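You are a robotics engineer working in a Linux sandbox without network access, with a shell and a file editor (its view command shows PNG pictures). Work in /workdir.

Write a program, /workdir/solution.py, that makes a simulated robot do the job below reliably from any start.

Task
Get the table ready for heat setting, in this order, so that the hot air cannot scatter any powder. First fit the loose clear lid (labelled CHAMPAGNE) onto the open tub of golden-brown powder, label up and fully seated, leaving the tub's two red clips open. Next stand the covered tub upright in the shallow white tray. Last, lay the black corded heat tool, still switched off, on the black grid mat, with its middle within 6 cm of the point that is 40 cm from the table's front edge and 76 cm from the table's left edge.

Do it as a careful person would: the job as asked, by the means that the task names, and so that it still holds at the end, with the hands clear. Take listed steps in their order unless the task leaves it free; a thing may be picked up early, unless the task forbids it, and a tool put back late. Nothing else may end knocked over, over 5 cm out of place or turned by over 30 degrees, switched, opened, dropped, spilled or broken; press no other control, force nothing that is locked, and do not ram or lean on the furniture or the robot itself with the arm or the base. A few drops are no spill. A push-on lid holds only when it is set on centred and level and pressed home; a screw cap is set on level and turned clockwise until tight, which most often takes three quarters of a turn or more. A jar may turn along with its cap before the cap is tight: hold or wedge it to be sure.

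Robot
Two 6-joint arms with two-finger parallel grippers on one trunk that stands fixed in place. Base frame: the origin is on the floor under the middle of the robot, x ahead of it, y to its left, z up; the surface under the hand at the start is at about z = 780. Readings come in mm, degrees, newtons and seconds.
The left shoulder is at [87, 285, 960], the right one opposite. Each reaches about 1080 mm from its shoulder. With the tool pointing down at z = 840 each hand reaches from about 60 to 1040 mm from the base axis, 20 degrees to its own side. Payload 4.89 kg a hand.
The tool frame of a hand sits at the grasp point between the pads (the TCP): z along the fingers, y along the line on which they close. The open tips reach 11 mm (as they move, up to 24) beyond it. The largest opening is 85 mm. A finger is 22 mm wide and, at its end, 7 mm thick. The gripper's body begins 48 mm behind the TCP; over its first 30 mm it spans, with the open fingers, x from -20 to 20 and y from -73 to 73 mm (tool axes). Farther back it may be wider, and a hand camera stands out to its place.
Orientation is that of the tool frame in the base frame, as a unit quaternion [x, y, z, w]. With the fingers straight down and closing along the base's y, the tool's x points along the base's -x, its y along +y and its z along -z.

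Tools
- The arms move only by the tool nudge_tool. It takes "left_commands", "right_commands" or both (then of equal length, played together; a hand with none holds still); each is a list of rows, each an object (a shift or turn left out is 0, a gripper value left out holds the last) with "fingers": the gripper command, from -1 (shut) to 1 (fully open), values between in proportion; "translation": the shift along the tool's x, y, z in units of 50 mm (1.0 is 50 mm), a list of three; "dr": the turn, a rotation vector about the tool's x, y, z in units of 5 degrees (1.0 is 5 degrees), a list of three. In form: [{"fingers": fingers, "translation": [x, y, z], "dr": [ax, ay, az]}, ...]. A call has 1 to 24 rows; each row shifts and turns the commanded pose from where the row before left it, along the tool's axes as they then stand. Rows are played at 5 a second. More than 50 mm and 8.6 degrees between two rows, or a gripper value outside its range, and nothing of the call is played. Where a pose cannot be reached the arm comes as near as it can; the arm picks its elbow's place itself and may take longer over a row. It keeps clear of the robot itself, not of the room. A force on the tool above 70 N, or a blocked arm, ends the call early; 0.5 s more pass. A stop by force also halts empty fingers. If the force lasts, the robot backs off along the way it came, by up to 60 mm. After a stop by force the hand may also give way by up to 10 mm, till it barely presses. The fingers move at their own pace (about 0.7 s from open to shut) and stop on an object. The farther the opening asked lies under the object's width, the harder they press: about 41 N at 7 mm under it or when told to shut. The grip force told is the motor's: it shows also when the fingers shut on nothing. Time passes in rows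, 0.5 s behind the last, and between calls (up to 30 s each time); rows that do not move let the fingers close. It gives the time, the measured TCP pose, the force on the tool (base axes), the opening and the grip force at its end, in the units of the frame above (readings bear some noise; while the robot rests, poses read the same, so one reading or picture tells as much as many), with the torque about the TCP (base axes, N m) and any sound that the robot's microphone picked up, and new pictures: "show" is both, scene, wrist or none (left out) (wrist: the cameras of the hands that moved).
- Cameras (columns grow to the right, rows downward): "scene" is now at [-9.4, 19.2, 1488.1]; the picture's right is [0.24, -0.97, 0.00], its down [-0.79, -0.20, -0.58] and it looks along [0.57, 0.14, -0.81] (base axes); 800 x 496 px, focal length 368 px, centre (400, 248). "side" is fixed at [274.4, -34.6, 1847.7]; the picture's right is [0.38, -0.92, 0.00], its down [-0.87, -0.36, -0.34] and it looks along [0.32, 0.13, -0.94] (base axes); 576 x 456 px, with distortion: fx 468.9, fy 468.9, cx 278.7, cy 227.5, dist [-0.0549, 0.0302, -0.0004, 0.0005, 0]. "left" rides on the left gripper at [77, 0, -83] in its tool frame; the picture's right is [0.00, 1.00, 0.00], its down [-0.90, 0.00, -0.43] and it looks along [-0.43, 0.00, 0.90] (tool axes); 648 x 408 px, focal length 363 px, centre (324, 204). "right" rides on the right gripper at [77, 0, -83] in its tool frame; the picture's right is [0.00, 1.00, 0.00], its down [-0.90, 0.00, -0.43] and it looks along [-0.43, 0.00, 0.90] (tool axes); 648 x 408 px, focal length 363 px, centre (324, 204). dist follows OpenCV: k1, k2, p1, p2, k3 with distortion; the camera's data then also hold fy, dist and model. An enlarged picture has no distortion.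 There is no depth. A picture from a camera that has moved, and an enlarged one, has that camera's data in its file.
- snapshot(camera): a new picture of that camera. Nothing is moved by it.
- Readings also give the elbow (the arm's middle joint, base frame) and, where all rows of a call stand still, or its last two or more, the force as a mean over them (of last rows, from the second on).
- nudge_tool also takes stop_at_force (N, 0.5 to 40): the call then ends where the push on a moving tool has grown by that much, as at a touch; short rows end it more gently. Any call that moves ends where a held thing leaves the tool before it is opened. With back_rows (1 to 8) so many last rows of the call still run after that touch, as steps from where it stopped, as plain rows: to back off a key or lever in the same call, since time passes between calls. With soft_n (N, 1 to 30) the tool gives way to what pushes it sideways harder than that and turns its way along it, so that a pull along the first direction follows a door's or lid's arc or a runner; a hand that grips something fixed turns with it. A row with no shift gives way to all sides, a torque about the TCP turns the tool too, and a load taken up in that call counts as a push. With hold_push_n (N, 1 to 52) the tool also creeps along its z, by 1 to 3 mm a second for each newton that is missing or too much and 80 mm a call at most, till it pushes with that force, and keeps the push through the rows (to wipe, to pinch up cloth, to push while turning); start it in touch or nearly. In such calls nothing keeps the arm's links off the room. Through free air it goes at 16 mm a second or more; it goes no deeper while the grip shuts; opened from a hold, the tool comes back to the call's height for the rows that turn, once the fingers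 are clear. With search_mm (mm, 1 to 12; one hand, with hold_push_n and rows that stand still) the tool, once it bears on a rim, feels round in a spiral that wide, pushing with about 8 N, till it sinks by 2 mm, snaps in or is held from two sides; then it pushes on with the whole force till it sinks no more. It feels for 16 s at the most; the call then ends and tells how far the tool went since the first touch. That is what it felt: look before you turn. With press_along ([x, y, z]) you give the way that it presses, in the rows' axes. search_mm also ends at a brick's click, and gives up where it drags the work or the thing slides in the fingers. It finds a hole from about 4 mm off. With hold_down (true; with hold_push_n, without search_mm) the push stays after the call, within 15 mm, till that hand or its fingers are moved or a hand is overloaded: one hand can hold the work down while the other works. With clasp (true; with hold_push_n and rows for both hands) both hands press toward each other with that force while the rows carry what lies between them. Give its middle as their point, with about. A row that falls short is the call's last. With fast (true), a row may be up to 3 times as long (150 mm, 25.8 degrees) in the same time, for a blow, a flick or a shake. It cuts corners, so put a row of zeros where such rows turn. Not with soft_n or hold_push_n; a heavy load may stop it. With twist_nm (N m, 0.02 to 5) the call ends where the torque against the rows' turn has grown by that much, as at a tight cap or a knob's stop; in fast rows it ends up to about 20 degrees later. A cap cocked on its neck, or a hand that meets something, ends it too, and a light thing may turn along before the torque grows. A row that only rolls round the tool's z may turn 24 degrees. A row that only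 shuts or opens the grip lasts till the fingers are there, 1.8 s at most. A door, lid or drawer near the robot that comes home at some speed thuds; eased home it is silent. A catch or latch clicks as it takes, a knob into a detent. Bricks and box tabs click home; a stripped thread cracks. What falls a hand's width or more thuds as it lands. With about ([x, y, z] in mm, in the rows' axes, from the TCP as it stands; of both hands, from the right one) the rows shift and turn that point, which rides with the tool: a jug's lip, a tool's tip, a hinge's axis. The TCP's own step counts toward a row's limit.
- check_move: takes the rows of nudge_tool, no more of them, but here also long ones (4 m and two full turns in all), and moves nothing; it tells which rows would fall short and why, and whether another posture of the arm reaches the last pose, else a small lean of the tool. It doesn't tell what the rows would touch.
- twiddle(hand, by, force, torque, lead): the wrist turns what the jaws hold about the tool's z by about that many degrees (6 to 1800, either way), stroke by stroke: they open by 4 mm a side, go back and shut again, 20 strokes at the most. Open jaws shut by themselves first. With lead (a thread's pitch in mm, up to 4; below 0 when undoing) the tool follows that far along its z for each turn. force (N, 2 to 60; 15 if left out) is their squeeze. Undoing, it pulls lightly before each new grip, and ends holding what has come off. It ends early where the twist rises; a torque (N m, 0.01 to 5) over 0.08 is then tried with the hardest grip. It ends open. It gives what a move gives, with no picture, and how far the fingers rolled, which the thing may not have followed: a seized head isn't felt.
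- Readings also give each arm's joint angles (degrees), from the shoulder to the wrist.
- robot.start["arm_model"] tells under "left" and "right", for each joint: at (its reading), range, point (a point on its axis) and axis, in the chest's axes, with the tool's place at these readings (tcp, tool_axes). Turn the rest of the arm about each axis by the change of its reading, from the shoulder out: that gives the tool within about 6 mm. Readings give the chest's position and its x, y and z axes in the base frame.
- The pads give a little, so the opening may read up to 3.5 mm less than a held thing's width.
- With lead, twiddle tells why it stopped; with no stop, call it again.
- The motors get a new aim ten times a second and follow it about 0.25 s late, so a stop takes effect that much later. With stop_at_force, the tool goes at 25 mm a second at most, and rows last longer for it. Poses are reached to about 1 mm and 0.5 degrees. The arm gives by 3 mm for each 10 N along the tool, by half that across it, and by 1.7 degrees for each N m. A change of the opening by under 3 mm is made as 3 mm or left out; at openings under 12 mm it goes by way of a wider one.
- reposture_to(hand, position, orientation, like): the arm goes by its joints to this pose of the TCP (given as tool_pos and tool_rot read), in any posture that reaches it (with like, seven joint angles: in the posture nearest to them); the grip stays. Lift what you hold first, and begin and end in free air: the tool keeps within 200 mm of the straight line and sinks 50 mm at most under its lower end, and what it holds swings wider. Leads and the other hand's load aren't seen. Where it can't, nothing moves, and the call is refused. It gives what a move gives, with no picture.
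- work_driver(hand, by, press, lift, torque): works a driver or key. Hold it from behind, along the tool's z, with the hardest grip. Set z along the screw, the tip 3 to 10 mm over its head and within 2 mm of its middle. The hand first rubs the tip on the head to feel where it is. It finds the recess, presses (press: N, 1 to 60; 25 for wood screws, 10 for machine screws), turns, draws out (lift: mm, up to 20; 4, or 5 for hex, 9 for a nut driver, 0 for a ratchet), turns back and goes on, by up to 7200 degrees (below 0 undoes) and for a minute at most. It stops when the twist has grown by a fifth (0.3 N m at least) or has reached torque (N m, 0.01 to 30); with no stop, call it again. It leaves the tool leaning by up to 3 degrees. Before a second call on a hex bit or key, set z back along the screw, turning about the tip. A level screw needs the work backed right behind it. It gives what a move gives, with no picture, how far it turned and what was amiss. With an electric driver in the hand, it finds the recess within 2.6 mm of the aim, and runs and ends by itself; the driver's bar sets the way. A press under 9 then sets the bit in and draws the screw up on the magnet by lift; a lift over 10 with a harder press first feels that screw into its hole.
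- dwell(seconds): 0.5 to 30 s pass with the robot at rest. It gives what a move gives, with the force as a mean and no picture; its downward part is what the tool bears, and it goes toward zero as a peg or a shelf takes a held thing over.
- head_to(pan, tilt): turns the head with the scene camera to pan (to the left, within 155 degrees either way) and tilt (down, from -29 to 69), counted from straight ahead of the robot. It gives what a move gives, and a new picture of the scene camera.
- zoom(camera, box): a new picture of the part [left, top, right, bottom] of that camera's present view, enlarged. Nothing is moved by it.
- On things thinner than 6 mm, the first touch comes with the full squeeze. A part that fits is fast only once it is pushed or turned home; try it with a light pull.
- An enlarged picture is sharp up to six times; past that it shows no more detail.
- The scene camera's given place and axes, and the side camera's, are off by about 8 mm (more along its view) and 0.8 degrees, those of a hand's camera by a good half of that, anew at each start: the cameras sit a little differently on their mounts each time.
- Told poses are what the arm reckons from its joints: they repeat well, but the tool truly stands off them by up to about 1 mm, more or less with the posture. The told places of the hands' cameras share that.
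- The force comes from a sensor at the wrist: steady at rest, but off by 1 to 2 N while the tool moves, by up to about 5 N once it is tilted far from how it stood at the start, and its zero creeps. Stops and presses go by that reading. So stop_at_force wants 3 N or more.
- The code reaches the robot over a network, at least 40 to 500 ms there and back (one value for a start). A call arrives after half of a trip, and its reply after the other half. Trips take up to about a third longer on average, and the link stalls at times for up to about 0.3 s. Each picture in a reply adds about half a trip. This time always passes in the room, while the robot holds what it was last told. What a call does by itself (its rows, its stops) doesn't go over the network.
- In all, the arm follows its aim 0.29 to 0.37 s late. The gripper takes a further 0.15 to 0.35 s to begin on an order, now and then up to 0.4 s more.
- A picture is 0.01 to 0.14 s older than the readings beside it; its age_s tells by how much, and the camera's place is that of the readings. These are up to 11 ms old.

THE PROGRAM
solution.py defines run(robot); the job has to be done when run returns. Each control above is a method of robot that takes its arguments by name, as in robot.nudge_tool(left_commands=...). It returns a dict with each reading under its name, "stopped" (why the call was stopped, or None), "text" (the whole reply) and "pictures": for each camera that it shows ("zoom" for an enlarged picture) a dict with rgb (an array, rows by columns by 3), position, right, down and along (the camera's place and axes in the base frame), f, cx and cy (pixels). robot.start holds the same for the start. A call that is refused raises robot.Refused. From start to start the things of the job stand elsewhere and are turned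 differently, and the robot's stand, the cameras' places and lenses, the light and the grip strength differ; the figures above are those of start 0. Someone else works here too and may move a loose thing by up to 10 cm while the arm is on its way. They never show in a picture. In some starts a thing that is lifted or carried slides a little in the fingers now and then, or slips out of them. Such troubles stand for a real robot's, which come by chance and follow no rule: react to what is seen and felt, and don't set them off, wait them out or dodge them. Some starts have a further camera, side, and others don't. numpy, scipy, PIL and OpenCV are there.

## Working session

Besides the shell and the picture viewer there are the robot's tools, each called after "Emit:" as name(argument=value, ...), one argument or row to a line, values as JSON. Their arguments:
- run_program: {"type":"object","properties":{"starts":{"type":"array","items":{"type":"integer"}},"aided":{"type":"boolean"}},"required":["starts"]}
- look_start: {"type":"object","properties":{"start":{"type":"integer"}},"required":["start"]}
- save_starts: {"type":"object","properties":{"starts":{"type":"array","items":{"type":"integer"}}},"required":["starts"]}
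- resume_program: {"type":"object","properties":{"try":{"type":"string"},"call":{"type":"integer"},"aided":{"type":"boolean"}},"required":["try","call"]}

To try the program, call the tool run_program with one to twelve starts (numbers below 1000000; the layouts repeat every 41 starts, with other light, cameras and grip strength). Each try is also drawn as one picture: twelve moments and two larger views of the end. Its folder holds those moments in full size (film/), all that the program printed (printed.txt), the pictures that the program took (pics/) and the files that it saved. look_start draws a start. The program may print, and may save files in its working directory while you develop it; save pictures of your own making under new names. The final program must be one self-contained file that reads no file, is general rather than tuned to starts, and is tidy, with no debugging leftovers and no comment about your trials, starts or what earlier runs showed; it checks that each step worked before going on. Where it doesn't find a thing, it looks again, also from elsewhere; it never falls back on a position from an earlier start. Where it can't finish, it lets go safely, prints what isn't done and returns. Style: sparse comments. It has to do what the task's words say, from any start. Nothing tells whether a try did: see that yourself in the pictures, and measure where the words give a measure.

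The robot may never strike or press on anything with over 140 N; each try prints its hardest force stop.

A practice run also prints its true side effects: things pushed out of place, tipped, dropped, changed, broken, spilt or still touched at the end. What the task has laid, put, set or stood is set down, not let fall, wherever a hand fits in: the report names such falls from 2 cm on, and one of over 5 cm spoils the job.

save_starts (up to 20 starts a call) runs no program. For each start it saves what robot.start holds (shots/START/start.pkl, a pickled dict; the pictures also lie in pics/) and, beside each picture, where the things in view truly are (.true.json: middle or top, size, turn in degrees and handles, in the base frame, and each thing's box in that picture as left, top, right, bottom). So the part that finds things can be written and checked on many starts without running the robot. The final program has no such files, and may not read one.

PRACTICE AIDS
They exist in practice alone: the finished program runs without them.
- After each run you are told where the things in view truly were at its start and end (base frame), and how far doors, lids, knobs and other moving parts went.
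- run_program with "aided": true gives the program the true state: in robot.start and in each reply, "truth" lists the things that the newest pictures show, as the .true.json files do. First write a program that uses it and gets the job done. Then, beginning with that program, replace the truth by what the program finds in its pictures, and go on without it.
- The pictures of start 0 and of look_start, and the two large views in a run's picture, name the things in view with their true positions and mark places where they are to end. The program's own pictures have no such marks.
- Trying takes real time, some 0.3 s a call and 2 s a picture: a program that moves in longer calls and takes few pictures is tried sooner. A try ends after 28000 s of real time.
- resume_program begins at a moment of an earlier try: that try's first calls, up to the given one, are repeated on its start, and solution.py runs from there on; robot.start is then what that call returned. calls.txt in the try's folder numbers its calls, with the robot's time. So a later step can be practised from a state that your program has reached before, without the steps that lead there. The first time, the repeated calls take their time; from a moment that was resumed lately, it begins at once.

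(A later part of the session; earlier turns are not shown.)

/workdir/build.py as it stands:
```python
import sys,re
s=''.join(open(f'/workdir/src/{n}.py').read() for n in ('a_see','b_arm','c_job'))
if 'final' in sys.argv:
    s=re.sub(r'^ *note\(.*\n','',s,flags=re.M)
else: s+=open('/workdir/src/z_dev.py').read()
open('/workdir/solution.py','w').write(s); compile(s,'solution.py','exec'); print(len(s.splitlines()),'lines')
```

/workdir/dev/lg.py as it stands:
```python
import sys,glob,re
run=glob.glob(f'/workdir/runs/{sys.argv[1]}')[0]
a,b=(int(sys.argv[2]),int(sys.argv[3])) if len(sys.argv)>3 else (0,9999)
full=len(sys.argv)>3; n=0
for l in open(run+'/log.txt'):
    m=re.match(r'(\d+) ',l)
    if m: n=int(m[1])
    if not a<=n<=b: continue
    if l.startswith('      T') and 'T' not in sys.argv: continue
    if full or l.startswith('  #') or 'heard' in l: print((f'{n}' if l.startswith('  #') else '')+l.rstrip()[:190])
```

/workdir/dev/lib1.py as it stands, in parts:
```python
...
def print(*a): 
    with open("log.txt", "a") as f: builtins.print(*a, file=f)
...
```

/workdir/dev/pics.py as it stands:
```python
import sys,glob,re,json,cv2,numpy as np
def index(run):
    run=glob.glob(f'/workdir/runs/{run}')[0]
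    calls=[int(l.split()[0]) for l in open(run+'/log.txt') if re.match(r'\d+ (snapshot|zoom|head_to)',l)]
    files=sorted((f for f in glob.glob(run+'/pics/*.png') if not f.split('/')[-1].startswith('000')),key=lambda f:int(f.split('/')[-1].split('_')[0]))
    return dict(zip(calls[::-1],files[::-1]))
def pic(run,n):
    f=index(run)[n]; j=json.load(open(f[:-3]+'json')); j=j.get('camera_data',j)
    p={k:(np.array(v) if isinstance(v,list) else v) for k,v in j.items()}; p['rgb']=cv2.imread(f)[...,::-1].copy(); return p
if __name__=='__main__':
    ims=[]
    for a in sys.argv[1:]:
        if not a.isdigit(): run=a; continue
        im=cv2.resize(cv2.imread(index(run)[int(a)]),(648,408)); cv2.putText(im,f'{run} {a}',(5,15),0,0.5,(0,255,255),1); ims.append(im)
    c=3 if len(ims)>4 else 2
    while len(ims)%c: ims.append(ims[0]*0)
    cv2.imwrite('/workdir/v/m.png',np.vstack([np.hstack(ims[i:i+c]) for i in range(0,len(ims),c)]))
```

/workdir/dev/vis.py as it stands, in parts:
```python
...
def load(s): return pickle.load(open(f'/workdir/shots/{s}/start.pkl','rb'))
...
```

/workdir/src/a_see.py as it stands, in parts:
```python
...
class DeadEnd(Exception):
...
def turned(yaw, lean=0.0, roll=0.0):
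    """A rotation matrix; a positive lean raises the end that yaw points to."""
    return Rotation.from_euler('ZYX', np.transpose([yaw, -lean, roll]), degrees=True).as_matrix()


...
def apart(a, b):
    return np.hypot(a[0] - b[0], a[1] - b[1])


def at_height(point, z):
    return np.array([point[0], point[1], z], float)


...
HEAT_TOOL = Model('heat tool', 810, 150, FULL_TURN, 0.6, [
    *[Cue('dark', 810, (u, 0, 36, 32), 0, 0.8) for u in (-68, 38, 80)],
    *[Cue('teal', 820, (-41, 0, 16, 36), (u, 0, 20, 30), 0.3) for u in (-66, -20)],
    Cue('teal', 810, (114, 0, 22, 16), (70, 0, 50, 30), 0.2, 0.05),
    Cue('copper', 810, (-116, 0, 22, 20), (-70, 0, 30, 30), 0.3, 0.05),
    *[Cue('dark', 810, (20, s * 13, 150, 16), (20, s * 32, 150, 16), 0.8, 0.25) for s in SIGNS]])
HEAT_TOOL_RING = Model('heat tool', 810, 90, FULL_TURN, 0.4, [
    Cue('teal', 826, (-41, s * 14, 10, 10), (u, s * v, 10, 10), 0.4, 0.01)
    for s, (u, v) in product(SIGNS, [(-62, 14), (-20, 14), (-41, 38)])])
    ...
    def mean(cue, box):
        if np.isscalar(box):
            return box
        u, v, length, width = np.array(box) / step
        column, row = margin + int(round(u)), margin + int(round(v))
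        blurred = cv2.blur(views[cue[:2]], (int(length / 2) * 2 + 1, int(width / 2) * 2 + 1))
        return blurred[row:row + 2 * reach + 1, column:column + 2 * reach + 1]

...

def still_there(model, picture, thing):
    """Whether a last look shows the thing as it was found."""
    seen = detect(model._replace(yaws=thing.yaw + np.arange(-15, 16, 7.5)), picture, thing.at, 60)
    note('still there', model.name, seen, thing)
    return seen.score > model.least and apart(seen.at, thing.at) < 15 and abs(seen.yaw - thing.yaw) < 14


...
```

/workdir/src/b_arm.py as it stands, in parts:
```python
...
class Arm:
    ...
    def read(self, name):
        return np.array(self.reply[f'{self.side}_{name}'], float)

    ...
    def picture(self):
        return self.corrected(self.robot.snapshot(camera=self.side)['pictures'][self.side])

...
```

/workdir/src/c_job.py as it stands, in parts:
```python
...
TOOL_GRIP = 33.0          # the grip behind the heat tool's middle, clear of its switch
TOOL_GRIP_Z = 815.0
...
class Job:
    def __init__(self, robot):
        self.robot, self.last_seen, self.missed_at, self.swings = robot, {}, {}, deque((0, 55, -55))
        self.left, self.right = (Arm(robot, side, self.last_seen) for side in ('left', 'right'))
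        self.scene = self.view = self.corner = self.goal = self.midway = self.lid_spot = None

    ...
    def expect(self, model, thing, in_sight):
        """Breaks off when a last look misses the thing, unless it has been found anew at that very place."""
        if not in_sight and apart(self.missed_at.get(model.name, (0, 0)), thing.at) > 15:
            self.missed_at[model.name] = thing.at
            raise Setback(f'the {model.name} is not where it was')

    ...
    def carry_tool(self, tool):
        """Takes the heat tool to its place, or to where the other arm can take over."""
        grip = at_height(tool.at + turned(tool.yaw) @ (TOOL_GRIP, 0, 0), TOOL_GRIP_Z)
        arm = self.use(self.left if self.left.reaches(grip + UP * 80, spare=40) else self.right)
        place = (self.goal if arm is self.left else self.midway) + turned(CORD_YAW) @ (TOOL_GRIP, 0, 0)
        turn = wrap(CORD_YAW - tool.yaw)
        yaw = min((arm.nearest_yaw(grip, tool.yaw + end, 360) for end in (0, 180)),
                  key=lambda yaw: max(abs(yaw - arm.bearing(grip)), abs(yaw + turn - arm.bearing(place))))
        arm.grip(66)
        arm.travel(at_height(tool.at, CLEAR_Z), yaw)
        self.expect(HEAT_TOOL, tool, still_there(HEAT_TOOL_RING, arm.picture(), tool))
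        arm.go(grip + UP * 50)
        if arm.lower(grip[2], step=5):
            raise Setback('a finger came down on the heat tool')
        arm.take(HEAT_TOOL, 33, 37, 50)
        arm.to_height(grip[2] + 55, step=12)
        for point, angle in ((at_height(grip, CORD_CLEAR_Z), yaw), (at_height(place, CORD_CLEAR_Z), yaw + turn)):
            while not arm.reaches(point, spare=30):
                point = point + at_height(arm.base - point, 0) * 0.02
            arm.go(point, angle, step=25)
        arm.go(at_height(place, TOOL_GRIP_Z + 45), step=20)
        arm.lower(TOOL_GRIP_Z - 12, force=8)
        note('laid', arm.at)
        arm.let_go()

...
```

```bash
cd /workdir && python3 dev/lg.py 018_start2068 116 229 | grep -v "snapshot\|o85.[0-9] g0" | sed -E "s/\['stopped in row ([0-9]+) \([a-z]+ hand\): /[row \1 /" | cut -c1-175
```

```text
116 R t222.8 [849.6, -378.4, 1017.9] F[-0.1, 0.1, -0.7] o57.1 g0.0
119  # inspect heat tool [ 849.6 -378.4  810. ] ([ 863.6 -361.4  810. ] 0.00 0.88 0.00 0.00)
120 R t229.3 [809.3, -327.4, 1024.7] F[0.1, 0.8, 0.3] o66.4 g0.1
121 R t231.6 [864.3, -361.0, 880.6] F[0.0, 0.3, -0.2] o66.4 g0.0
122  # still there heat tool ([ 864.6 -361.4  810. ] 1.00 0.95 0.00 0.00) ([ 863.6 -361.4  810. ] 0.00 0.88 0.00 0.00)
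123 R t233.3 [896.1, -361.8, 864.9] F[0.0, 0.7, -0.2] o66.4 g0.0
124 R t236.3 [896.2, -361.7, 814.1] F[-0.5, 0.0, 0.0] o66.1 g0.0 4.0
125 R t238.1 [896.2, -361.8, 814.2] F[-0.4, 0.8, -0.2] o42.3 g26.5
126 R t239.9 [896.3, -361.8, 867.9] F[-0.1, 0.3, -0.7] o33.3 g0.1  [row 5 the held thing left the tool; the commanded pose is now the measured one']
126  # SETBACK lay_tool the heat tool slipped out of the hand
127 R t241.7 [896.3, -361.8, 868.3] F[0.1, 0.2, -0.6] o57.1 g0.0
128 R t242.9 [896.2, -361.7, 879.3] F[-0.1, 0.3, -0.5] o57.1 g0.1
131  # inspect heat tool [ 896.3 -361.8  810. ] ([ 867.3 -360.8  810. ] 0.00 0.88 0.00 0.00)
132 R t249.6 [863.2, -417.4, 1025.1] F[0.3, 0.7, -0.4] o66.4 g0.0
133 R t252.2 [866.9, -361.4, 880.0] F[0.4, 0.1, -0.3] o66.4 g0.1
134  # still there heat tool ([ 865.3 -363.8  810. ] -1.00 0.95 0.00 0.00) ([ 867.3 -360.8  810. ] 0.00 0.88 0.00 0.00)
135 R t253.9 [900.5, -361.2, 864.5] F[-0.2, 1.4, -0.8] o66.4 g0.1
136 R t256.9 [900.3, -360.9, 816.3] F[0.0, 0.3, -0.6] o66.4 g0.1 4.0
137 R t258.6 [900.2, -360.9, 816.2] F[-1.1, 0.7, 1.9] o42.3 g26.5
138 R t260.6 [900.2, -360.6, 869.8] F[-0.1, 0.2, -2.7] o42.3 g26.5
139 R t264.0 [820.5, -365.9, 1150.5] F[0.5, 1.4, -3.9] o42.3 g27.1
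140 R t267.8 [721.9, -34.8, 1149.5] F[0.4, -0.2, -3.5] o42.3 g26.7
141 R t271.8 [777.6, 0.3, 860.0] F[-0.9, 0.3, -2.8] o42.3 g26.7
142 R t275.8 [777.9, -0.3, 826.0] F[0.4, 0.4, -0.7] o42.3 g26.3 8 [row 16 the force on the tool changed by as much as was asked; the commanded pose now ']
142  # laid [777.9  -0.3 826. ]
143 R t277.5 [777.3, -0.0, 826.3] F[-0.1, 0.8, -0.4] o66.9 g0.1
144 R t279.1 [777.5, 0.2, 880.4] F[0.1, 0.2, -0.9] o66.9 g0.0
145 R t280.7 [777.5, 0.2, 880.3] F[-0.1, 0.3, -1.4] o84.8 g0.0
146 R t285.1 [450.2, -598.6, 1100.7] F[0.2, 0.5, -0.6] o84.8 g0.0
148  # inspect heat tool [777.9  -0.3 810. ] ([774.5  34.  810. ] 291.50 0.69 0.00 0.00)
149 L t292.5 [719.0, -27.6, 1024.0] F[0.3, 0.7, 0.1] o66.4 g0.1
150 L t296.0 [775.6, 34.5, 880.5] F[0.2, -0.3, 0.1] o66.4 g0.1
151  # still there heat tool ([775.2  32.1 810. ] 291.50 0.96 0.00 0.00) ([774.5  34.  810. ] 291.50 0.69 0.00 0.00)
152 L t297.7 [786.5, 3.3, 865.0] F[0.6, 0.0, 0.3] o66.4 g0.0
153 L t300.9 [786.7, 3.2, 815.9] F[0.3, 0.5, 0.6] o66.4 g0.0 4.0
154 L t302.5 [786.6, 3.1, 816.1] F[-0.6, -0.4, 2.0] o42.3 g25.3
155 L t305.2 [786.8, 3.7, 869.3] F[0.6, 0.2, -3.2] o39.2 g29.0
156 L t306.6 [768.3, 13.6, 945.5] F[0.2, 0.1, -0.4] o30.5 g0.0  [row 4 the held thing left the tool; the commanded pose is now the measured one']
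156  # SETBACK lay_tool the heat tool slipped out of the hand
157 L t308.0 [768.2, 13.8, 945.9] F[0.5, 0.0, -0.1] o54.9 g0.0
158 L t309.8 [768.2, 13.8, 945.9] F[0.7, -0.2, -0.1] o84.8 g0.2
159 L t312.0 [711.8, 46.4, 1025.1] F[0.1, -0.4, -0.2] o84.8 g0.0
160  # inspect heat tool [768.3  13.6 810. ] ([781.3  -0.9 810. ] 301.00 0.77 0.00 0.00)
161 L t314.5 [712.1, 46.2, 1025.0] F[0.6, 0.0, 0.0] o66.1 g0.0
162 L t316.3 [781.1, -0.5, 879.4] F[0.5, -0.2, 0.1] o66.1 g0.1
163  # still there heat tool ([777.3   3.8 810. ] 301.00 0.96 0.00 0.00) ([781.3  -0.9 810. ] 301.00 0.77 0.00 0.00)
164 L t318.0 [797.7, -28.8, 865.1] F[0.4, 0.2, -0.2] o66.1 g0.0
165 L t321.1 [798.0, -29.5, 815.0] F[0.2, 0.5, 0.6] o66.1 g0.1 4.0
166 L t322.9 [797.9, -29.5, 815.1] F[-0.1, 0.0, 1.1] o42.3 g25.8
167 L t325.1 [798.5, -29.3, 869.6] F[0.0, 0.3, -0.6] o32.8 g0.2  [row 5 the held thing left the tool; the commanded pose is now the measured one']
167  # SETBACK lay_tool the heat tool slipped out of the hand
168 L t326.7 [798.4, -29.4, 869.8] F[0.2, 0.3, -0.5] o56.8 g0.1
169 L t327.9 [798.2, -29.7, 879.5] F[0.2, -0.1, -0.2] o56.8 g0.1
170 L t329.6 [798.2, -29.7, 879.4] F[0.4, 0.0, -0.3] o84.8 g0.0
171 L t331.5 [794.5, 36.3, 1024.9] F[0.1, 0.1, -0.1] o84.8 g0.1
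172  # inspect heat tool [798.5 -29.3 810. ] ([781.8 -20.7 810. ] 305.50 0.82 0.00 0.00)
174 R t338.6 [450.3, -598.7, 1101.2] F[0.1, -0.1, -0.6] o66.1 g0.1
175 R t343.9 [782.5, -21.3, 879.4] F[-0.2, 0.0, 0.1] o66.1 g0.1
176  # still there heat tool ([773.6  -5.6 810. ] 302.50 0.93 0.00 0.00) ([781.8 -20.7 810. ] 305.50 0.82 0.00 0.00)
176  # SETBACK lay_tool the heat tool is not where it was
177 R t346.0 [782.4, -21.3, 879.3] F[0.1, 0.3, -0.1] o84.8 g0.1
178 R t351.2 [449.5, -601.2, 1099.4] F[0.0, 0.0, -0.5] o84.8 g0.0
180  # inspect heat tool [781.8 -20.7 810. ] ([783.8 -16.8 810. ] 305.50 0.77 0.00 0.00)
181 L t362.0 [430.7, 781.4, 1107.6] F[0.1, -0.3, 0.1] o84.8 g0.1
182 R t363.6 [449.9, -600.8, 1099.3] F[-0.1, 1.0, -0.4] o66.1 g0.1
183 R t368.7 [783.9, -16.8, 878.2] F[-0.4, 0.6, -0.9] o66.1 g0.1
184  # still there heat tool ([773.5  -6.3 810. ] 302.00 0.93 0.00 0.00) ([783.8 -16.8 810. ] 305.50 0.77 0.00 0.00)
185 R t370.4 [803.4, -44.3, 865.1] F[0.4, 0.5, 0.2] o66.1 g0.0
186 R t373.6 [803.2, -44.0, 814.8] F[0.0, 0.3, -0.3] o66.1 g0.1 4.0
187 R t375.4 [803.1, -44.1, 815.1] F[-0.2, -0.3, 1.2] o42.3 g26.3
188 R t377.1 [802.1, -44.3, 866.8] F[-0.6, 0.8, -0.3] o32.8 g0.0  [row 5 the held thing left the tool; the commanded pose is now the measured one']
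188  # SETBACK lay_tool the heat tool slipped out of the hand
189 R t378.9 [802.1, -44.2, 867.1] F[-0.5, 0.8, -0.3] o56.8 g0.1
190 R t380.1 [801.9, -44.4, 879.8] F[0.0, -0.1, 0.0] o56.8 g0.0
191 R t381.9 [801.8, -44.5, 879.8] F[-0.4, 0.4, -0.6] o84.8 g0.0
192 R t387.1 [449.2, -599.3, 1099.5] F[0.3, 0.6, 0.1] o84.8 g0.0
193 L t392.0 [747.0, -10.5, 1023.3] F[0.6, 0.3, 0.0] o84.8 g0.0
194  # inspect heat tool [802.1 -44.3 810. ] ([789.4 -21.3 810. ] 305.50 0.80 0.00 0.00)
196 R t399.3 [449.1, -599.4, 1099.5] F[0.0, 0.0, -0.3] o66.1 g0.0
197 R t404.5 [788.9, -21.0, 881.5] F[-0.1, 0.4, 0.1] o66.1 g0.0
198  # still there heat tool ([779.7  -7.6 810. ] 304.00 0.93 0.00 0.00) ([789.4 -21.3 810. ] 305.50 0.80 0.00 0.00)
199 R t406.2 [809.4, -48.0, 865.5] F[0.8, 0.1, -0.2] o66.1 g0.0
200 R t409.4 [809.4, -48.0, 814.5] F[0.1, 0.6, -0.6] o66.1 g0.0 4.0
201 R t411.1 [809.3, -48.4, 814.7] F[-1.4, -1.7, 0.1] o42.3 g27.0
202 R t413.1 [809.2, -48.4, 869.4] F[0.0, 0.4, -3.5] o42.3 g27.3
203 R t416.5 [737.6, -85.4, 1151.2] F[0.3, 0.2, -3.4] o42.3 g26.7
204 R t418.1 [722.9, -34.1, 1148.8] F[0.9, -0.2, -3.1] o42.3 g27.2
205 R t422.1 [778.4, -0.5, 860.8] F[-0.1, 0.2, -2.8] o42.3 g27.3
206 R t426.4 [778.7, -0.6, 819.7] F[0.7, 0.2, -1.1] o42.3 g26.8 8 [row 18 the force on the tool changed by as much as was asked; the commanded pose now ']
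206  # laid [778.7  -0.6 819.7]
207 R t428.2 [777.8, -0.4, 819.9] F[0.5, 0.3, -0.3] o66.9 g0.1
208 R t429.8 [778.0, -0.5, 879.4] F[-0.2, 0.5, -0.4] o66.9 g0.0
211 L t440.9 [721.9, 31.3, 1022.2] F[0.1, 0.4, 0.2] o84.8 g0.0
212  # inspect heat tool [778.7  -0.6 810. ] ([773.9  31.9 810. ] 290.50 0.71 0.00 0.00)
213 L t443.2 [721.8, 31.8, 1022.2] F[0.2, 0.3, 0.3] o66.1 g0.2
214 L t445.4 [773.7, 31.9, 880.3] F[0.7, 0.1, 0.3] o66.1 g0.0
215  # still there heat tool ([772.8  34.7 810. ] 289.50 0.96 0.00 0.00) ([773.9  31.9 810. ] 290.50 0.71 0.00 0.00)
216 L t447.1 [785.8, 0.9, 864.9] F[0.3, 0.2, -0.2] o66.1 g0.1
217 L t450.1 [785.5, 0.9, 814.7] F[0.6, 0.3, 0.7] o66.1 g0.0 4.0
218 L t451.9 [785.5, 0.8, 815.1] F[-0.1, -0.6, 2.0] o42.3 g26.8
219 L t453.9 [785.8, 1.1, 869.5] F[0.6, 0.3, -2.9] o42.3 g26.5
220 L t457.2 [715.0, 41.9, 1150.2] F[0.9, 0.1, -3.9] o42.3 g27.1
221 L t460.2 [803.7, 260.4, 1149.5] F[0.6, -1.0, -3.5] o42.3 g26.9
222 L t464.2 [803.9, 260.7, 859.9] F[0.9, 0.1, -2.4] o42.3 g26.3
223 L t468.1 [804.0, 259.8, 823.8] F[0.5, 0.1, -1.1] o42.3 g27.0 8 [row 16 the force on the tool changed by as much as was asked; the commanded pose now l']
223  # laid [804.  259.8 823.8]
224 L t469.7 [804.2, 260.7, 823.7] F[0.5, 0.5, 0.7] o66.9 g0.0
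225 L t471.3 [803.7, 260.7, 880.4] F[0.6, 0.6, 0.1] o66.9 g0.1
228  # inspect heat tool [804.  259.8 810. ] ([800.3 293.1 810. ] 288.00 0.69 0.00 0.00)
229  # real time 787.76
```

```bash
cd /workdir && python3 - <<'EOF'
import glob,re,numpy as np
for r in sorted(glob.glob('runs/01[678]*')):
    L=[l for l in open(r+'/log.txt')]
    out=[]; z0=None; g=None
    for l in L:
        m=re.match(r'\d+ ([LR]) t(\S+) \[(.*?)\] F\[(.*?)\] o(\S+) g(\S+)',l)
        if m:
            z=float(m[3].split(',')[2]); o=float(m[5]); gg=float(m[6])
            if z0 is None and 38<o<46 and gg>10: z0=z; g=gg; t0=float(m[2]); side=m[1]
            t=float(m[2])
        if z0 and '# laid' in l: out.append(f'{side}g{g:.0f} {z-z0:+.0f}'); z0=None
        if 'slipped' in l:
            if z0: out.append(f'{side}g{g:.0f} SLIP@{z:.0f}/{t-t0:.1f}s'); z0=None
            else: out.append(l.split('the ')[1].split(' slipped')[0].upper()+f'@{z:.0f}')
    print(r[5:].replace('start',''),'; '.join(out[:9]))
EOF
```

```text
016_1 Rg36 +12; Rg35 +14; Lg34 +0
016_1020 LID@897; Rg23 +11; Lg22 +3
016_1022 Lg29 +6
016_21 Rg20 +6; Rg20 +0; Rg19 -0; Rg19 -0; Rg19 -0; Rg20 +0; Rg20 +0; Rg19 -0; Rg20 +0
016_28 Rg24 +6; Lg23 -0
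016_29 Rg23 +11; Rg23 +0; Lg22 +0
016_40 Rg20 +6; Lg20 +0
016_8 Rg28 +6; Lg28 +0
017_2052 COVERED TUB@859; Rg35 +22; Lg34 +7
017_2053 Rg27 +6; Lg26 +0
017_2054 Lg20 +10
017_2055 Rg35 +6; Lg34 +0
017_2056 Rg28 +6; Lg27 +0
017_2059 TUB@868; COVERED TUB@866; Rg34 SLIP@870/2.0s; Rg34 +9; Lg33 +2
017_2060 Rg19 +6; Lg18 -0
017_2061 Lg27 +6
017_2063 Rg31 +6; Lg30 +0
017_2064 
017_2065 Rg22 +6; Lg21 -0
017_2071 Rg21 SLIP@870/2.1s; Rg21 +6; Lg21 +3
018_2050 Lg18 +6
018_2064 Rg19 +6; Lg18 +0
018_2066 Rg33 +6; Lg33 +0
018_2067 Rg24 +6; Lg24 +0
018_2068 Rg27 SLIP@1018/4.2s; Rg26 SLIP@868/1.8s; Rg26 +10; Lg25 SLIP@946/4.1s; Lg26 SLIP@870/2.2s; Rg26 SLIP@867/1.7s; Rg27 +5; Lg27 +9
018_2069 Rg36 +6; Lg35 +0
018_2070 Rg36 +6; Lg36 +0
018_2073 Rg33 +6; Lg32 +0
018_2075 Rg24 +13; Lg23 SLIP@870/2.2s; Lg23 +7
018_2076 LID@861; Rg33 +15; Lg32 SLIP@1062/4.0s; Rg36 -2; Lg34 +4
018_2077 Rg25 +6; Lg24 +0
018_2080 Rg19 +11; Lg19 +3
```

```bash
cd /workdir && python3 dev/lg.py 018_start2076 | sed -n '9,200p' | cut -c1-150 | grep -v "# off\|# hover\|# press\|heard"; python3 dev/lg.py 018_start2069 | sed -n '9,22p' | cut -c1-150
```

```text
16  # spot ([504.  -47.2 812. ] 28.00 0.96 0.00 0.00) ([516.3 -49.1 794.3] 24.97 0.68 0.00 0.00)
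21  # calibrate [([518.2 -52.2 792.5] 24.87 0.82 0.00 0.00), ([519.9 -47.7 792.7] 24.81 0.82 0.00 0.00)]
24  # lid ([519.1 -50.1 791.3] 24.79 0.85 0.00 0.00)
28  # spot ([506.4 -47.9 812. ] 28.00 0.96 0.00 0.00) ([518.6 -50.1 793.6] 24.91 0.71 0.00 0.00)
30  # inspect tub [984.   25.2 820. ] ([983.   16.3 820. ] 86.00 0.95 0.00 0.00)
30  # pinch left [982.   65.5 845.4] -4.00 25
33  # still there tub ([982.1  17.4 820. ] 86.00 0.95 0.00 0.00) ([983.   16.3 820. ] 86.00 0.95 0.00 0.00)
36  # detour [843.3 105.  868.5]
45  # inspect tub [748.8 192.6 820. ] ([748.8 192.6 820. ] 84.50 0.96 0.00 0.00)
48  # rim ([746.8 193.2 827.3] -94.93 0.86 0.00 0.00)
52  # spot ([506.8 -47.7 812. ] 28.00 0.96 0.00 0.00) ([518.6 -50.2 793.4] 24.94 0.73 0.00 0.00)
55  # lid ([519.2 -50.1 791.4] 24.87 0.85 0.00 0.00)
61  # clips 0 0
64  # SETBACK fit_lid the lid slipped out of the hand
69  # spot ([637.7 101.1 812. ] 14.50 0.95 0.00 0.00) ([640.4  96.9 799.4] 10.42 0.75 0.00 0.00)
71  # inspect tub [748.8 192.6 820. ] ([747.9 193.7 820. ] 85.50 0.96 0.00 0.00)
74  # rim ([746.9 193.3 827.3] -94.80 0.87 0.00 0.00)
78  # spot ([636.2 100.9 812. ] 13.00 0.97 0.00 0.00) ([640.5  96.8 799.8] 10.38 0.75 0.00 0.00)
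81  # lid ([640.9  96.4 797.6] 10.28 0.83 0.00 0.00)
87  # clips 0 0
91  # held ([745.7 193.5 891.2] -94.22 0.81 0.77 -0.26) [747.1 193.5 898. ] [-94.5   0.   -0.3]
95  # touch 0 0 [ 0.1 -0.9  1.6]
102  # lid ([746.6 192.7 829.1] -94.30 0.67 0.00 0.00)
105  # spot ([745.6 189.8 812. ] 88.00 0.97 0.00 0.00) ([746.  192.8 831.4] 85.33 0.85 0.00 0.00)
107  # inspect tray [405.8 157.6 795. ] ([412.7 154.  795. ] 113.50 0.85 0.00 0.00)
109  # lid ([746.5 192.9 829.8] -94.77 0.68 0.00 0.00)
116  # clips 7588 7789
120  # still there tray ([414.5 152.6 801. ] -66.50 0.87 0.00 0.00) ([412.7 154.  795. ] -66.50 0.85 -0.00 -0.00)
122  # floor [412.4 154.  832.9]
127  # spot ([406.4 152.6 812. ] 117.50 0.97 0.00 0.00) ([411.1 155.1 830.5] 113.46 0.81 0.00 0.00)
127  # tray around ([413.7 154.  795. ] 113.50 0.69 0.00 0.00)
129  # lid ([411.4 154.5 826.3] -66.55 0.71 0.00 0.00)
132  # inspect heat tool [ 848.5 -516.3  810. ] ([ 840.9 -523.8  810. ] 24.50 0.88 0.00 0.00)
135  # still there heat tool ([ 843.9 -525.7  810. ] 24.50 0.95 0.00 0.00) ([ 840.9 -523.8  810. ] 24.50 0.88 0.00 0.00)
143  # laid [733.   -3.2 829.8]
150  # inspect heat tool [733.   -3.2 810. ] ([727.9  11.9 810. ] 289.50 0.79 0.00 0.00)
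153  # still there heat tool ([728.   17.3 810. ] 290.50 0.96 0.00 0.00) ([727.9  11.9 810. ] 289.50 0.79 0.00 0.00)
158  # SETBACK lay_tool the heat tool slipped out of the hand
162  # inspect heat tool [712.3  -1.3 810. ] ([743.4 -84.8 810. ] 316.00 0.67 0.00 0.00)
164  # inspect heat tool [743.4 -84.8 810. ] ([741.3 -81.3 810. ] 317.00 0.71 0.00 0.00)
168  # still there heat tool ([741.1 -74.2 810. ] 316.00 0.97 0.00 0.00) ([741.3 -81.3 810. ] 317.00 0.71 0.00 0.00)
176  # laid [732.2  -3.  814.1]
182  # inspect heat tool [732.2  -3.  810. ] ([732.3  30.6 810. ] 292.50 0.68 0.00 0.00)
185  # still there heat tool ([738.   35.1 810. ] 294.50 0.97 0.00 0.00) ([732.3  30.6 810. ] 292.50 0.68 0.00 0.00)
193  # laid [757.  158.5 818.6]
198  # inspect heat tool [757.  158.5 810. ] ([758.3 189.3 810. ] 291.50 0.68 0.00 0.00)
199  # real time 691.17
16  # spot ([508.8  58.3 812. ] 28.00 0.97 0.00 0.00) ([515.3  58.9 806.2] 24.72 0.65 0.00 0.00)
21  # calibrate [([510.4  46.2 804.1] 24.85 0.83 0.00 0.00), ([527.4  54.1 804.1] 24.87 0.79 0.00 0.00)]
24  # lid ([518.9  49.9 791.7] 24.78 0.85 0.00 0.00)
28  # spot ([505.9  51.2 812. ] 28.00 0.96 0.00 0.00) ([519.6  50.2 794.5] 24.56 0.77 0.00 0.00)
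30  # inspect tub [876.4  81.4 820. ] ([881.5  59.8 820. ] 153.50 0.95 0.00 0.00)
30  # pinch left [837.7  81.6 843. ] 63.50 0
33  # still there tub ([880.2  58.3 820. ] 139.50 0.89 0.00 0.00) ([881.5  59.8 820. ] 153.50 0.95 0.00 0.00)
33  # SETBACK fit_lid the tub is not where it was
38  # spot ([513.9  53.9 812. ] 29.00 0.96 0.00 0.00) ([519.2  49.7 793.9] 24.71 0.68 0.00 0.00)
40  # inspect tub [881.5  59.8 820. ] ([878.7  59.  820. ] 152.00 0.96 0.00 0.00)
40  # pinch left [835.5  82.  843. ] 62.00 0
43  # still there tub ([880.4  57.9 820. ] 140.50 0.89 0.00 0.00) ([878.7  59.  820. ] 152.00 0.96 0.00 0.00)
53  # inspect tub [735.2 296.2 820. ] ([731.5 290.7 820. ] 151.50 0.64 0.00 0.00)
55  # inspect tub [735.2 296.2 820. ] ([736.8 298.7 820. ] 151.00 0.54 0.00 0.00)
```

View /workdir/runs/018_start2076/film.png

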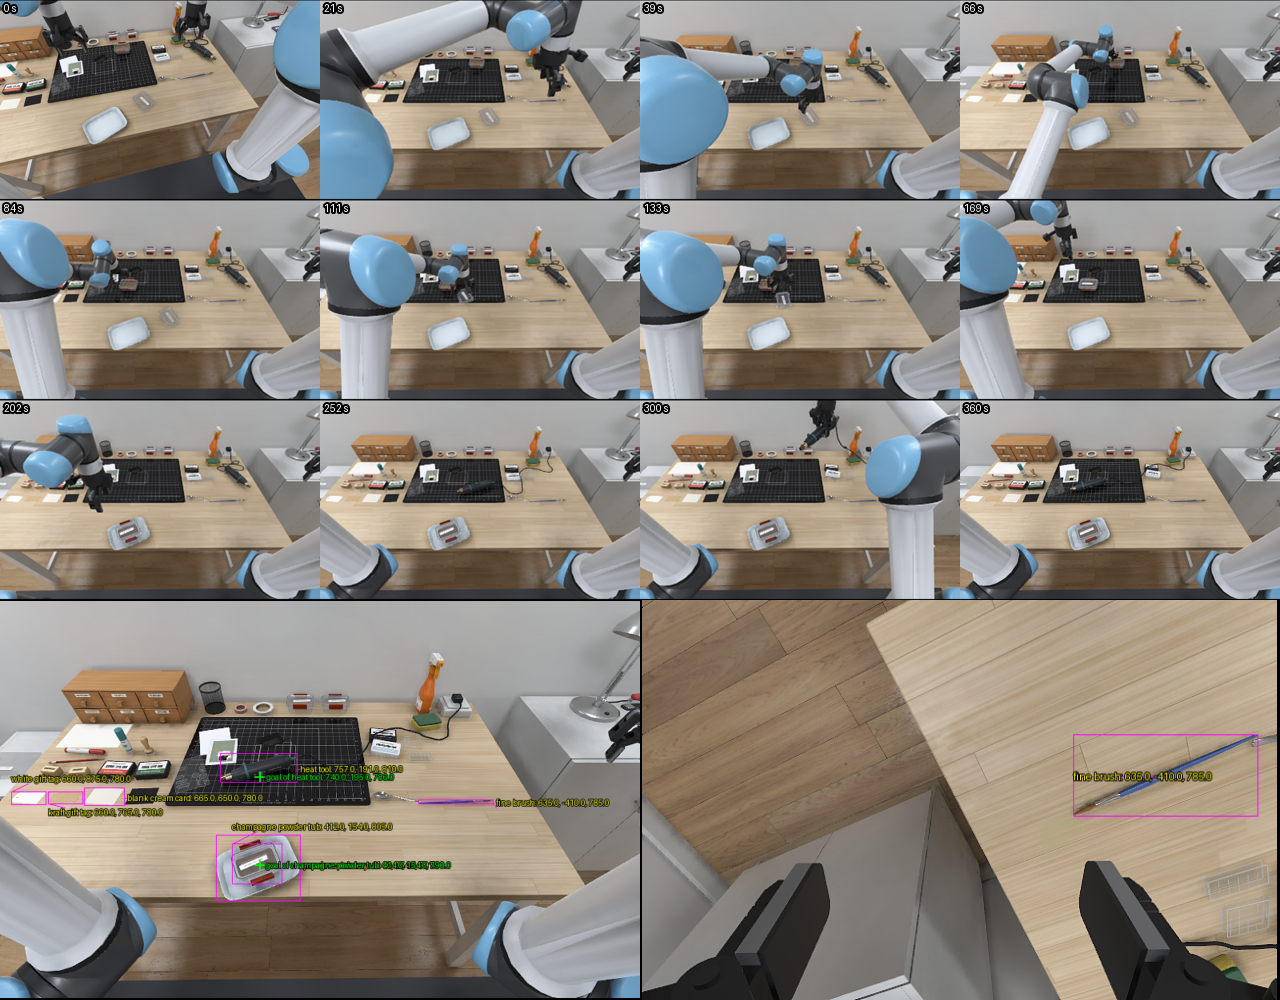

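```bash
cd /workdir && python3 dev/lg.py 018_start2069 | sed -n '22,30p' | cut -c1-150; python3 dev/pics.py 018_start2069 33 53 55 57
```

```text
55  # inspect tub [735.2 296.2 820. ] ([736.8 298.7 820. ] 151.00 0.54 0.00 0.00)
57  # inspect tub [735.2 296.2 820. ] ([735.7 297.  820. ] 151.00 0.97 0.00 0.00)
60  # rim ([735.9 295.7 827.1] -28.04 0.91 0.00 0.00)
64  # spot ([514.   54.8 812. ] 29.00 0.96 0.00 0.00) ([519.   49.6 793.9] 24.64 0.68 0.00 0.00)
67  # lid ([518.7  49.8 791.8] 24.80 0.84 0.00 0.00)
73  # clips 0 0
78  # hover ([736.7 295.7 826.8] -27.99 0.67 0.00 0.00)
78  # held ([735.5 295.8 889.9] -28.16 0.73 0.08 -0.18) [735.7 296.1 897. ] [-27.8  -0.   -0.4]
82  # touch 0 0 [0.9 0.2 1.9]
```

View /workdir/v/m.png

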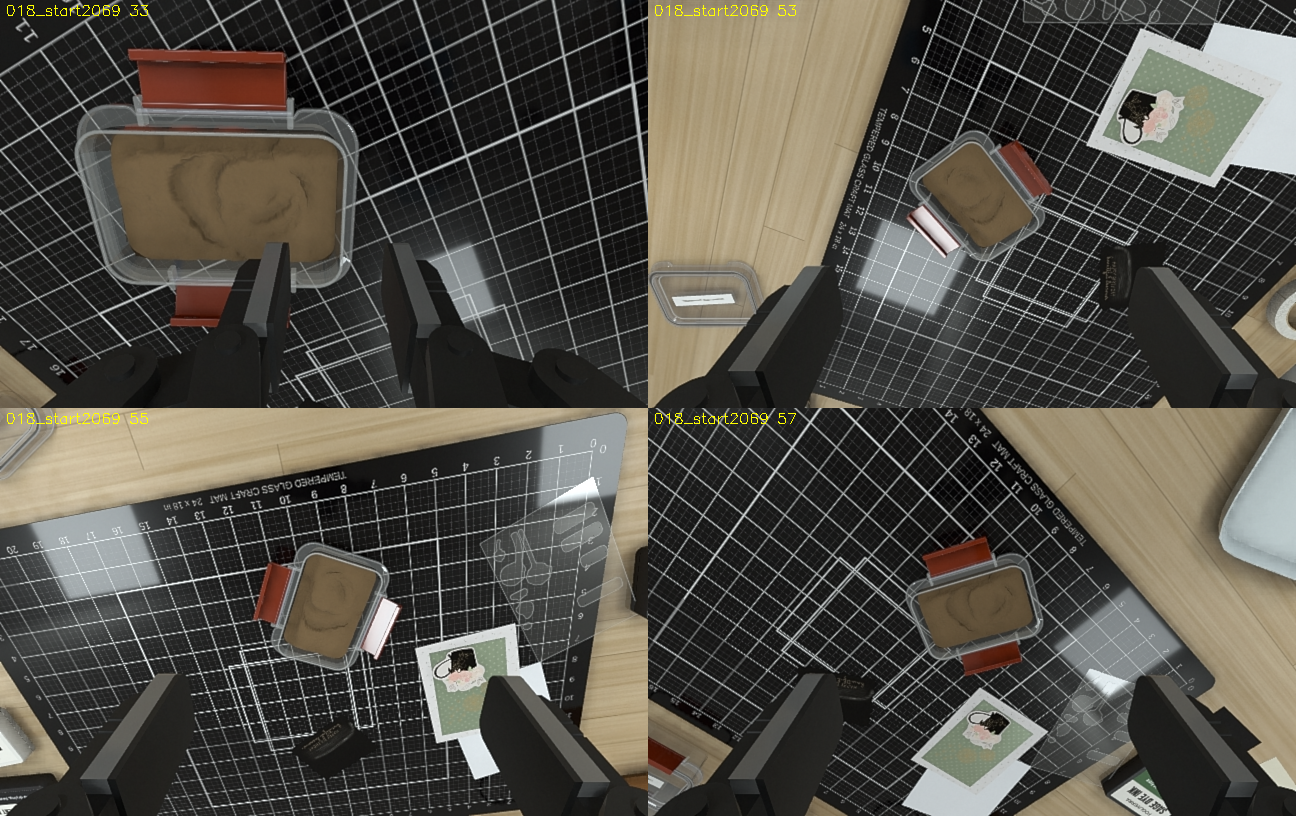

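```bash
cd /workdir && python3 - <<'EOF'
import glob,re,json,numpy as np
rows=[]
for r in sorted(glob.glob('runs/01[678]*')):
    k=int(r.split('start')[1])%41
    T={}
    for f in glob.glob(f'shots/{k}/pics/*.true.json'):
        T.update({t['name']:t for t in json.load(open(f))['things']})
    if 'heat tool' not in T: continue
    c=np.array(T['heat tool']['centre'][:2]); a=np.radians(T['heat tool']['yaw']); R=np.array([[np.cos(a),np.sin(a)],[-np.sin(a),np.cos(a)]])
    for l in open(r+'/log.txt'):
        m=re.match(r'  # still there heat tool \(\[(.*?)\] (\S+) (\S+).*\(\[(.*?)\] (\S+) (\S+)',l)
        if m:
            ring=np.array(m[1].split(),float)[:2]; far=np.array(m[4].split(),float)[:2]
            w=lambda y:(float(y)-T['heat tool']['yaw']+180)%360-180
            rows.append([*(R@(far-c)),w(m[5]),*(R@(ring-c)),w(m[2])]); 
            if np.abs(rows[-1]).max()>7: print(r[5:],np.round(rows[-1],1))
            break
rows=np.array([x for x in rows if np.abs(x).max()<30]); print(len(rows),'mean',rows.mean(0).round(1),'sd',rows.std(0).round(1))
EOF
```

```text
016_start1 [ 0.6 -5.2  1.5  9.4  0.1  3.5]
016_start28 [8.4 1.5 0.5 6.4 0.5 0.5]
016_start40 [ 8.6 -0.2 -0.5  3.6  2.  -1.5]
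017_start2052 [ 7.9 -1.7  0.   6.9  0.3  0. ]
017_start2054 [ 7.3  0.1 -1.   2.3 -0.8 -2. ]
017_start2071 [9.9 0.4 0.5 3.3 8.8 1. ]
018_start2064 [7.3 2.4 0.  6.3 7.4 2. ]
018_start2069 [-7.9  2.   0.   3.  -5.1  1. ]
31 mean [2.5 0.1 0.1 3.  0.3 0.2] sd [4.2 2.8 0.7 2.3 3.2 1.4]
```

```bash
cd /workdir && python3 - <<'EOF'
p='src/a_see.py'; s=open(p).read()
def rep(a,b):
    global s
    assert s.count(a)==1,a
    s=s.replace(a,b)
rep('''def still_there(model, picture, thing):
    """Whether a last look shows the thing as it was found."""''','''def still_there(model, picture, thing, within=15):
    """The thing as a last look shows it, or None if it is not where it was found."""''')
rep("    return seen.score > model.least and apart(seen.at, thing.at) < 15 and abs(seen.yaw - thing.yaw) < 14\n",
    "    return seen if seen.score > model.least and apart(seen.at, thing.at) < within else None\n")
open(p,'w').write(s)
p='src/c_job.py'; s=open(p).read()
rep("deque((0, 55, -55))","deque((0, 55, -55, 28, -28))")
rep("        grip = at_height(tool.at + turned(tool.yaw) @ (TOOL_GRIP, 0, 0), TOOL_GRIP_Z)\n",
    "        axis = turned(tool.yaw)[:, 0]\n        grip = at_height(tool.at + TOOL_GRIP * axis, TOOL_GRIP_Z)\n")
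rep("""        self.expect(HEAT_TOOL, tool, still_there(HEAT_TOOL_RING, arm.picture(), tool))
""","""        by_ring = still_there(HEAT_TOOL_RING, arm.picture(), tool, within=22)
        self.expect(HEAT_TOOL, tool, by_ring)
        grip += axis * (axis @ ((by_ring or tool).at - tool.at))
""")
open(p,'w').write(s)
EOF
python3 build.py; grep -n "swings" src/c_job.py
```

```text
899 lines
26:        self.robot, self.last_seen, self.missed_at, self.swings = robot, {}, {}, deque((0, 55, -55, 28, -28))
42:                self.swings.rotate()
127:        for place, swing in zip(self.guesses(model), cycle(self.swings)):
```

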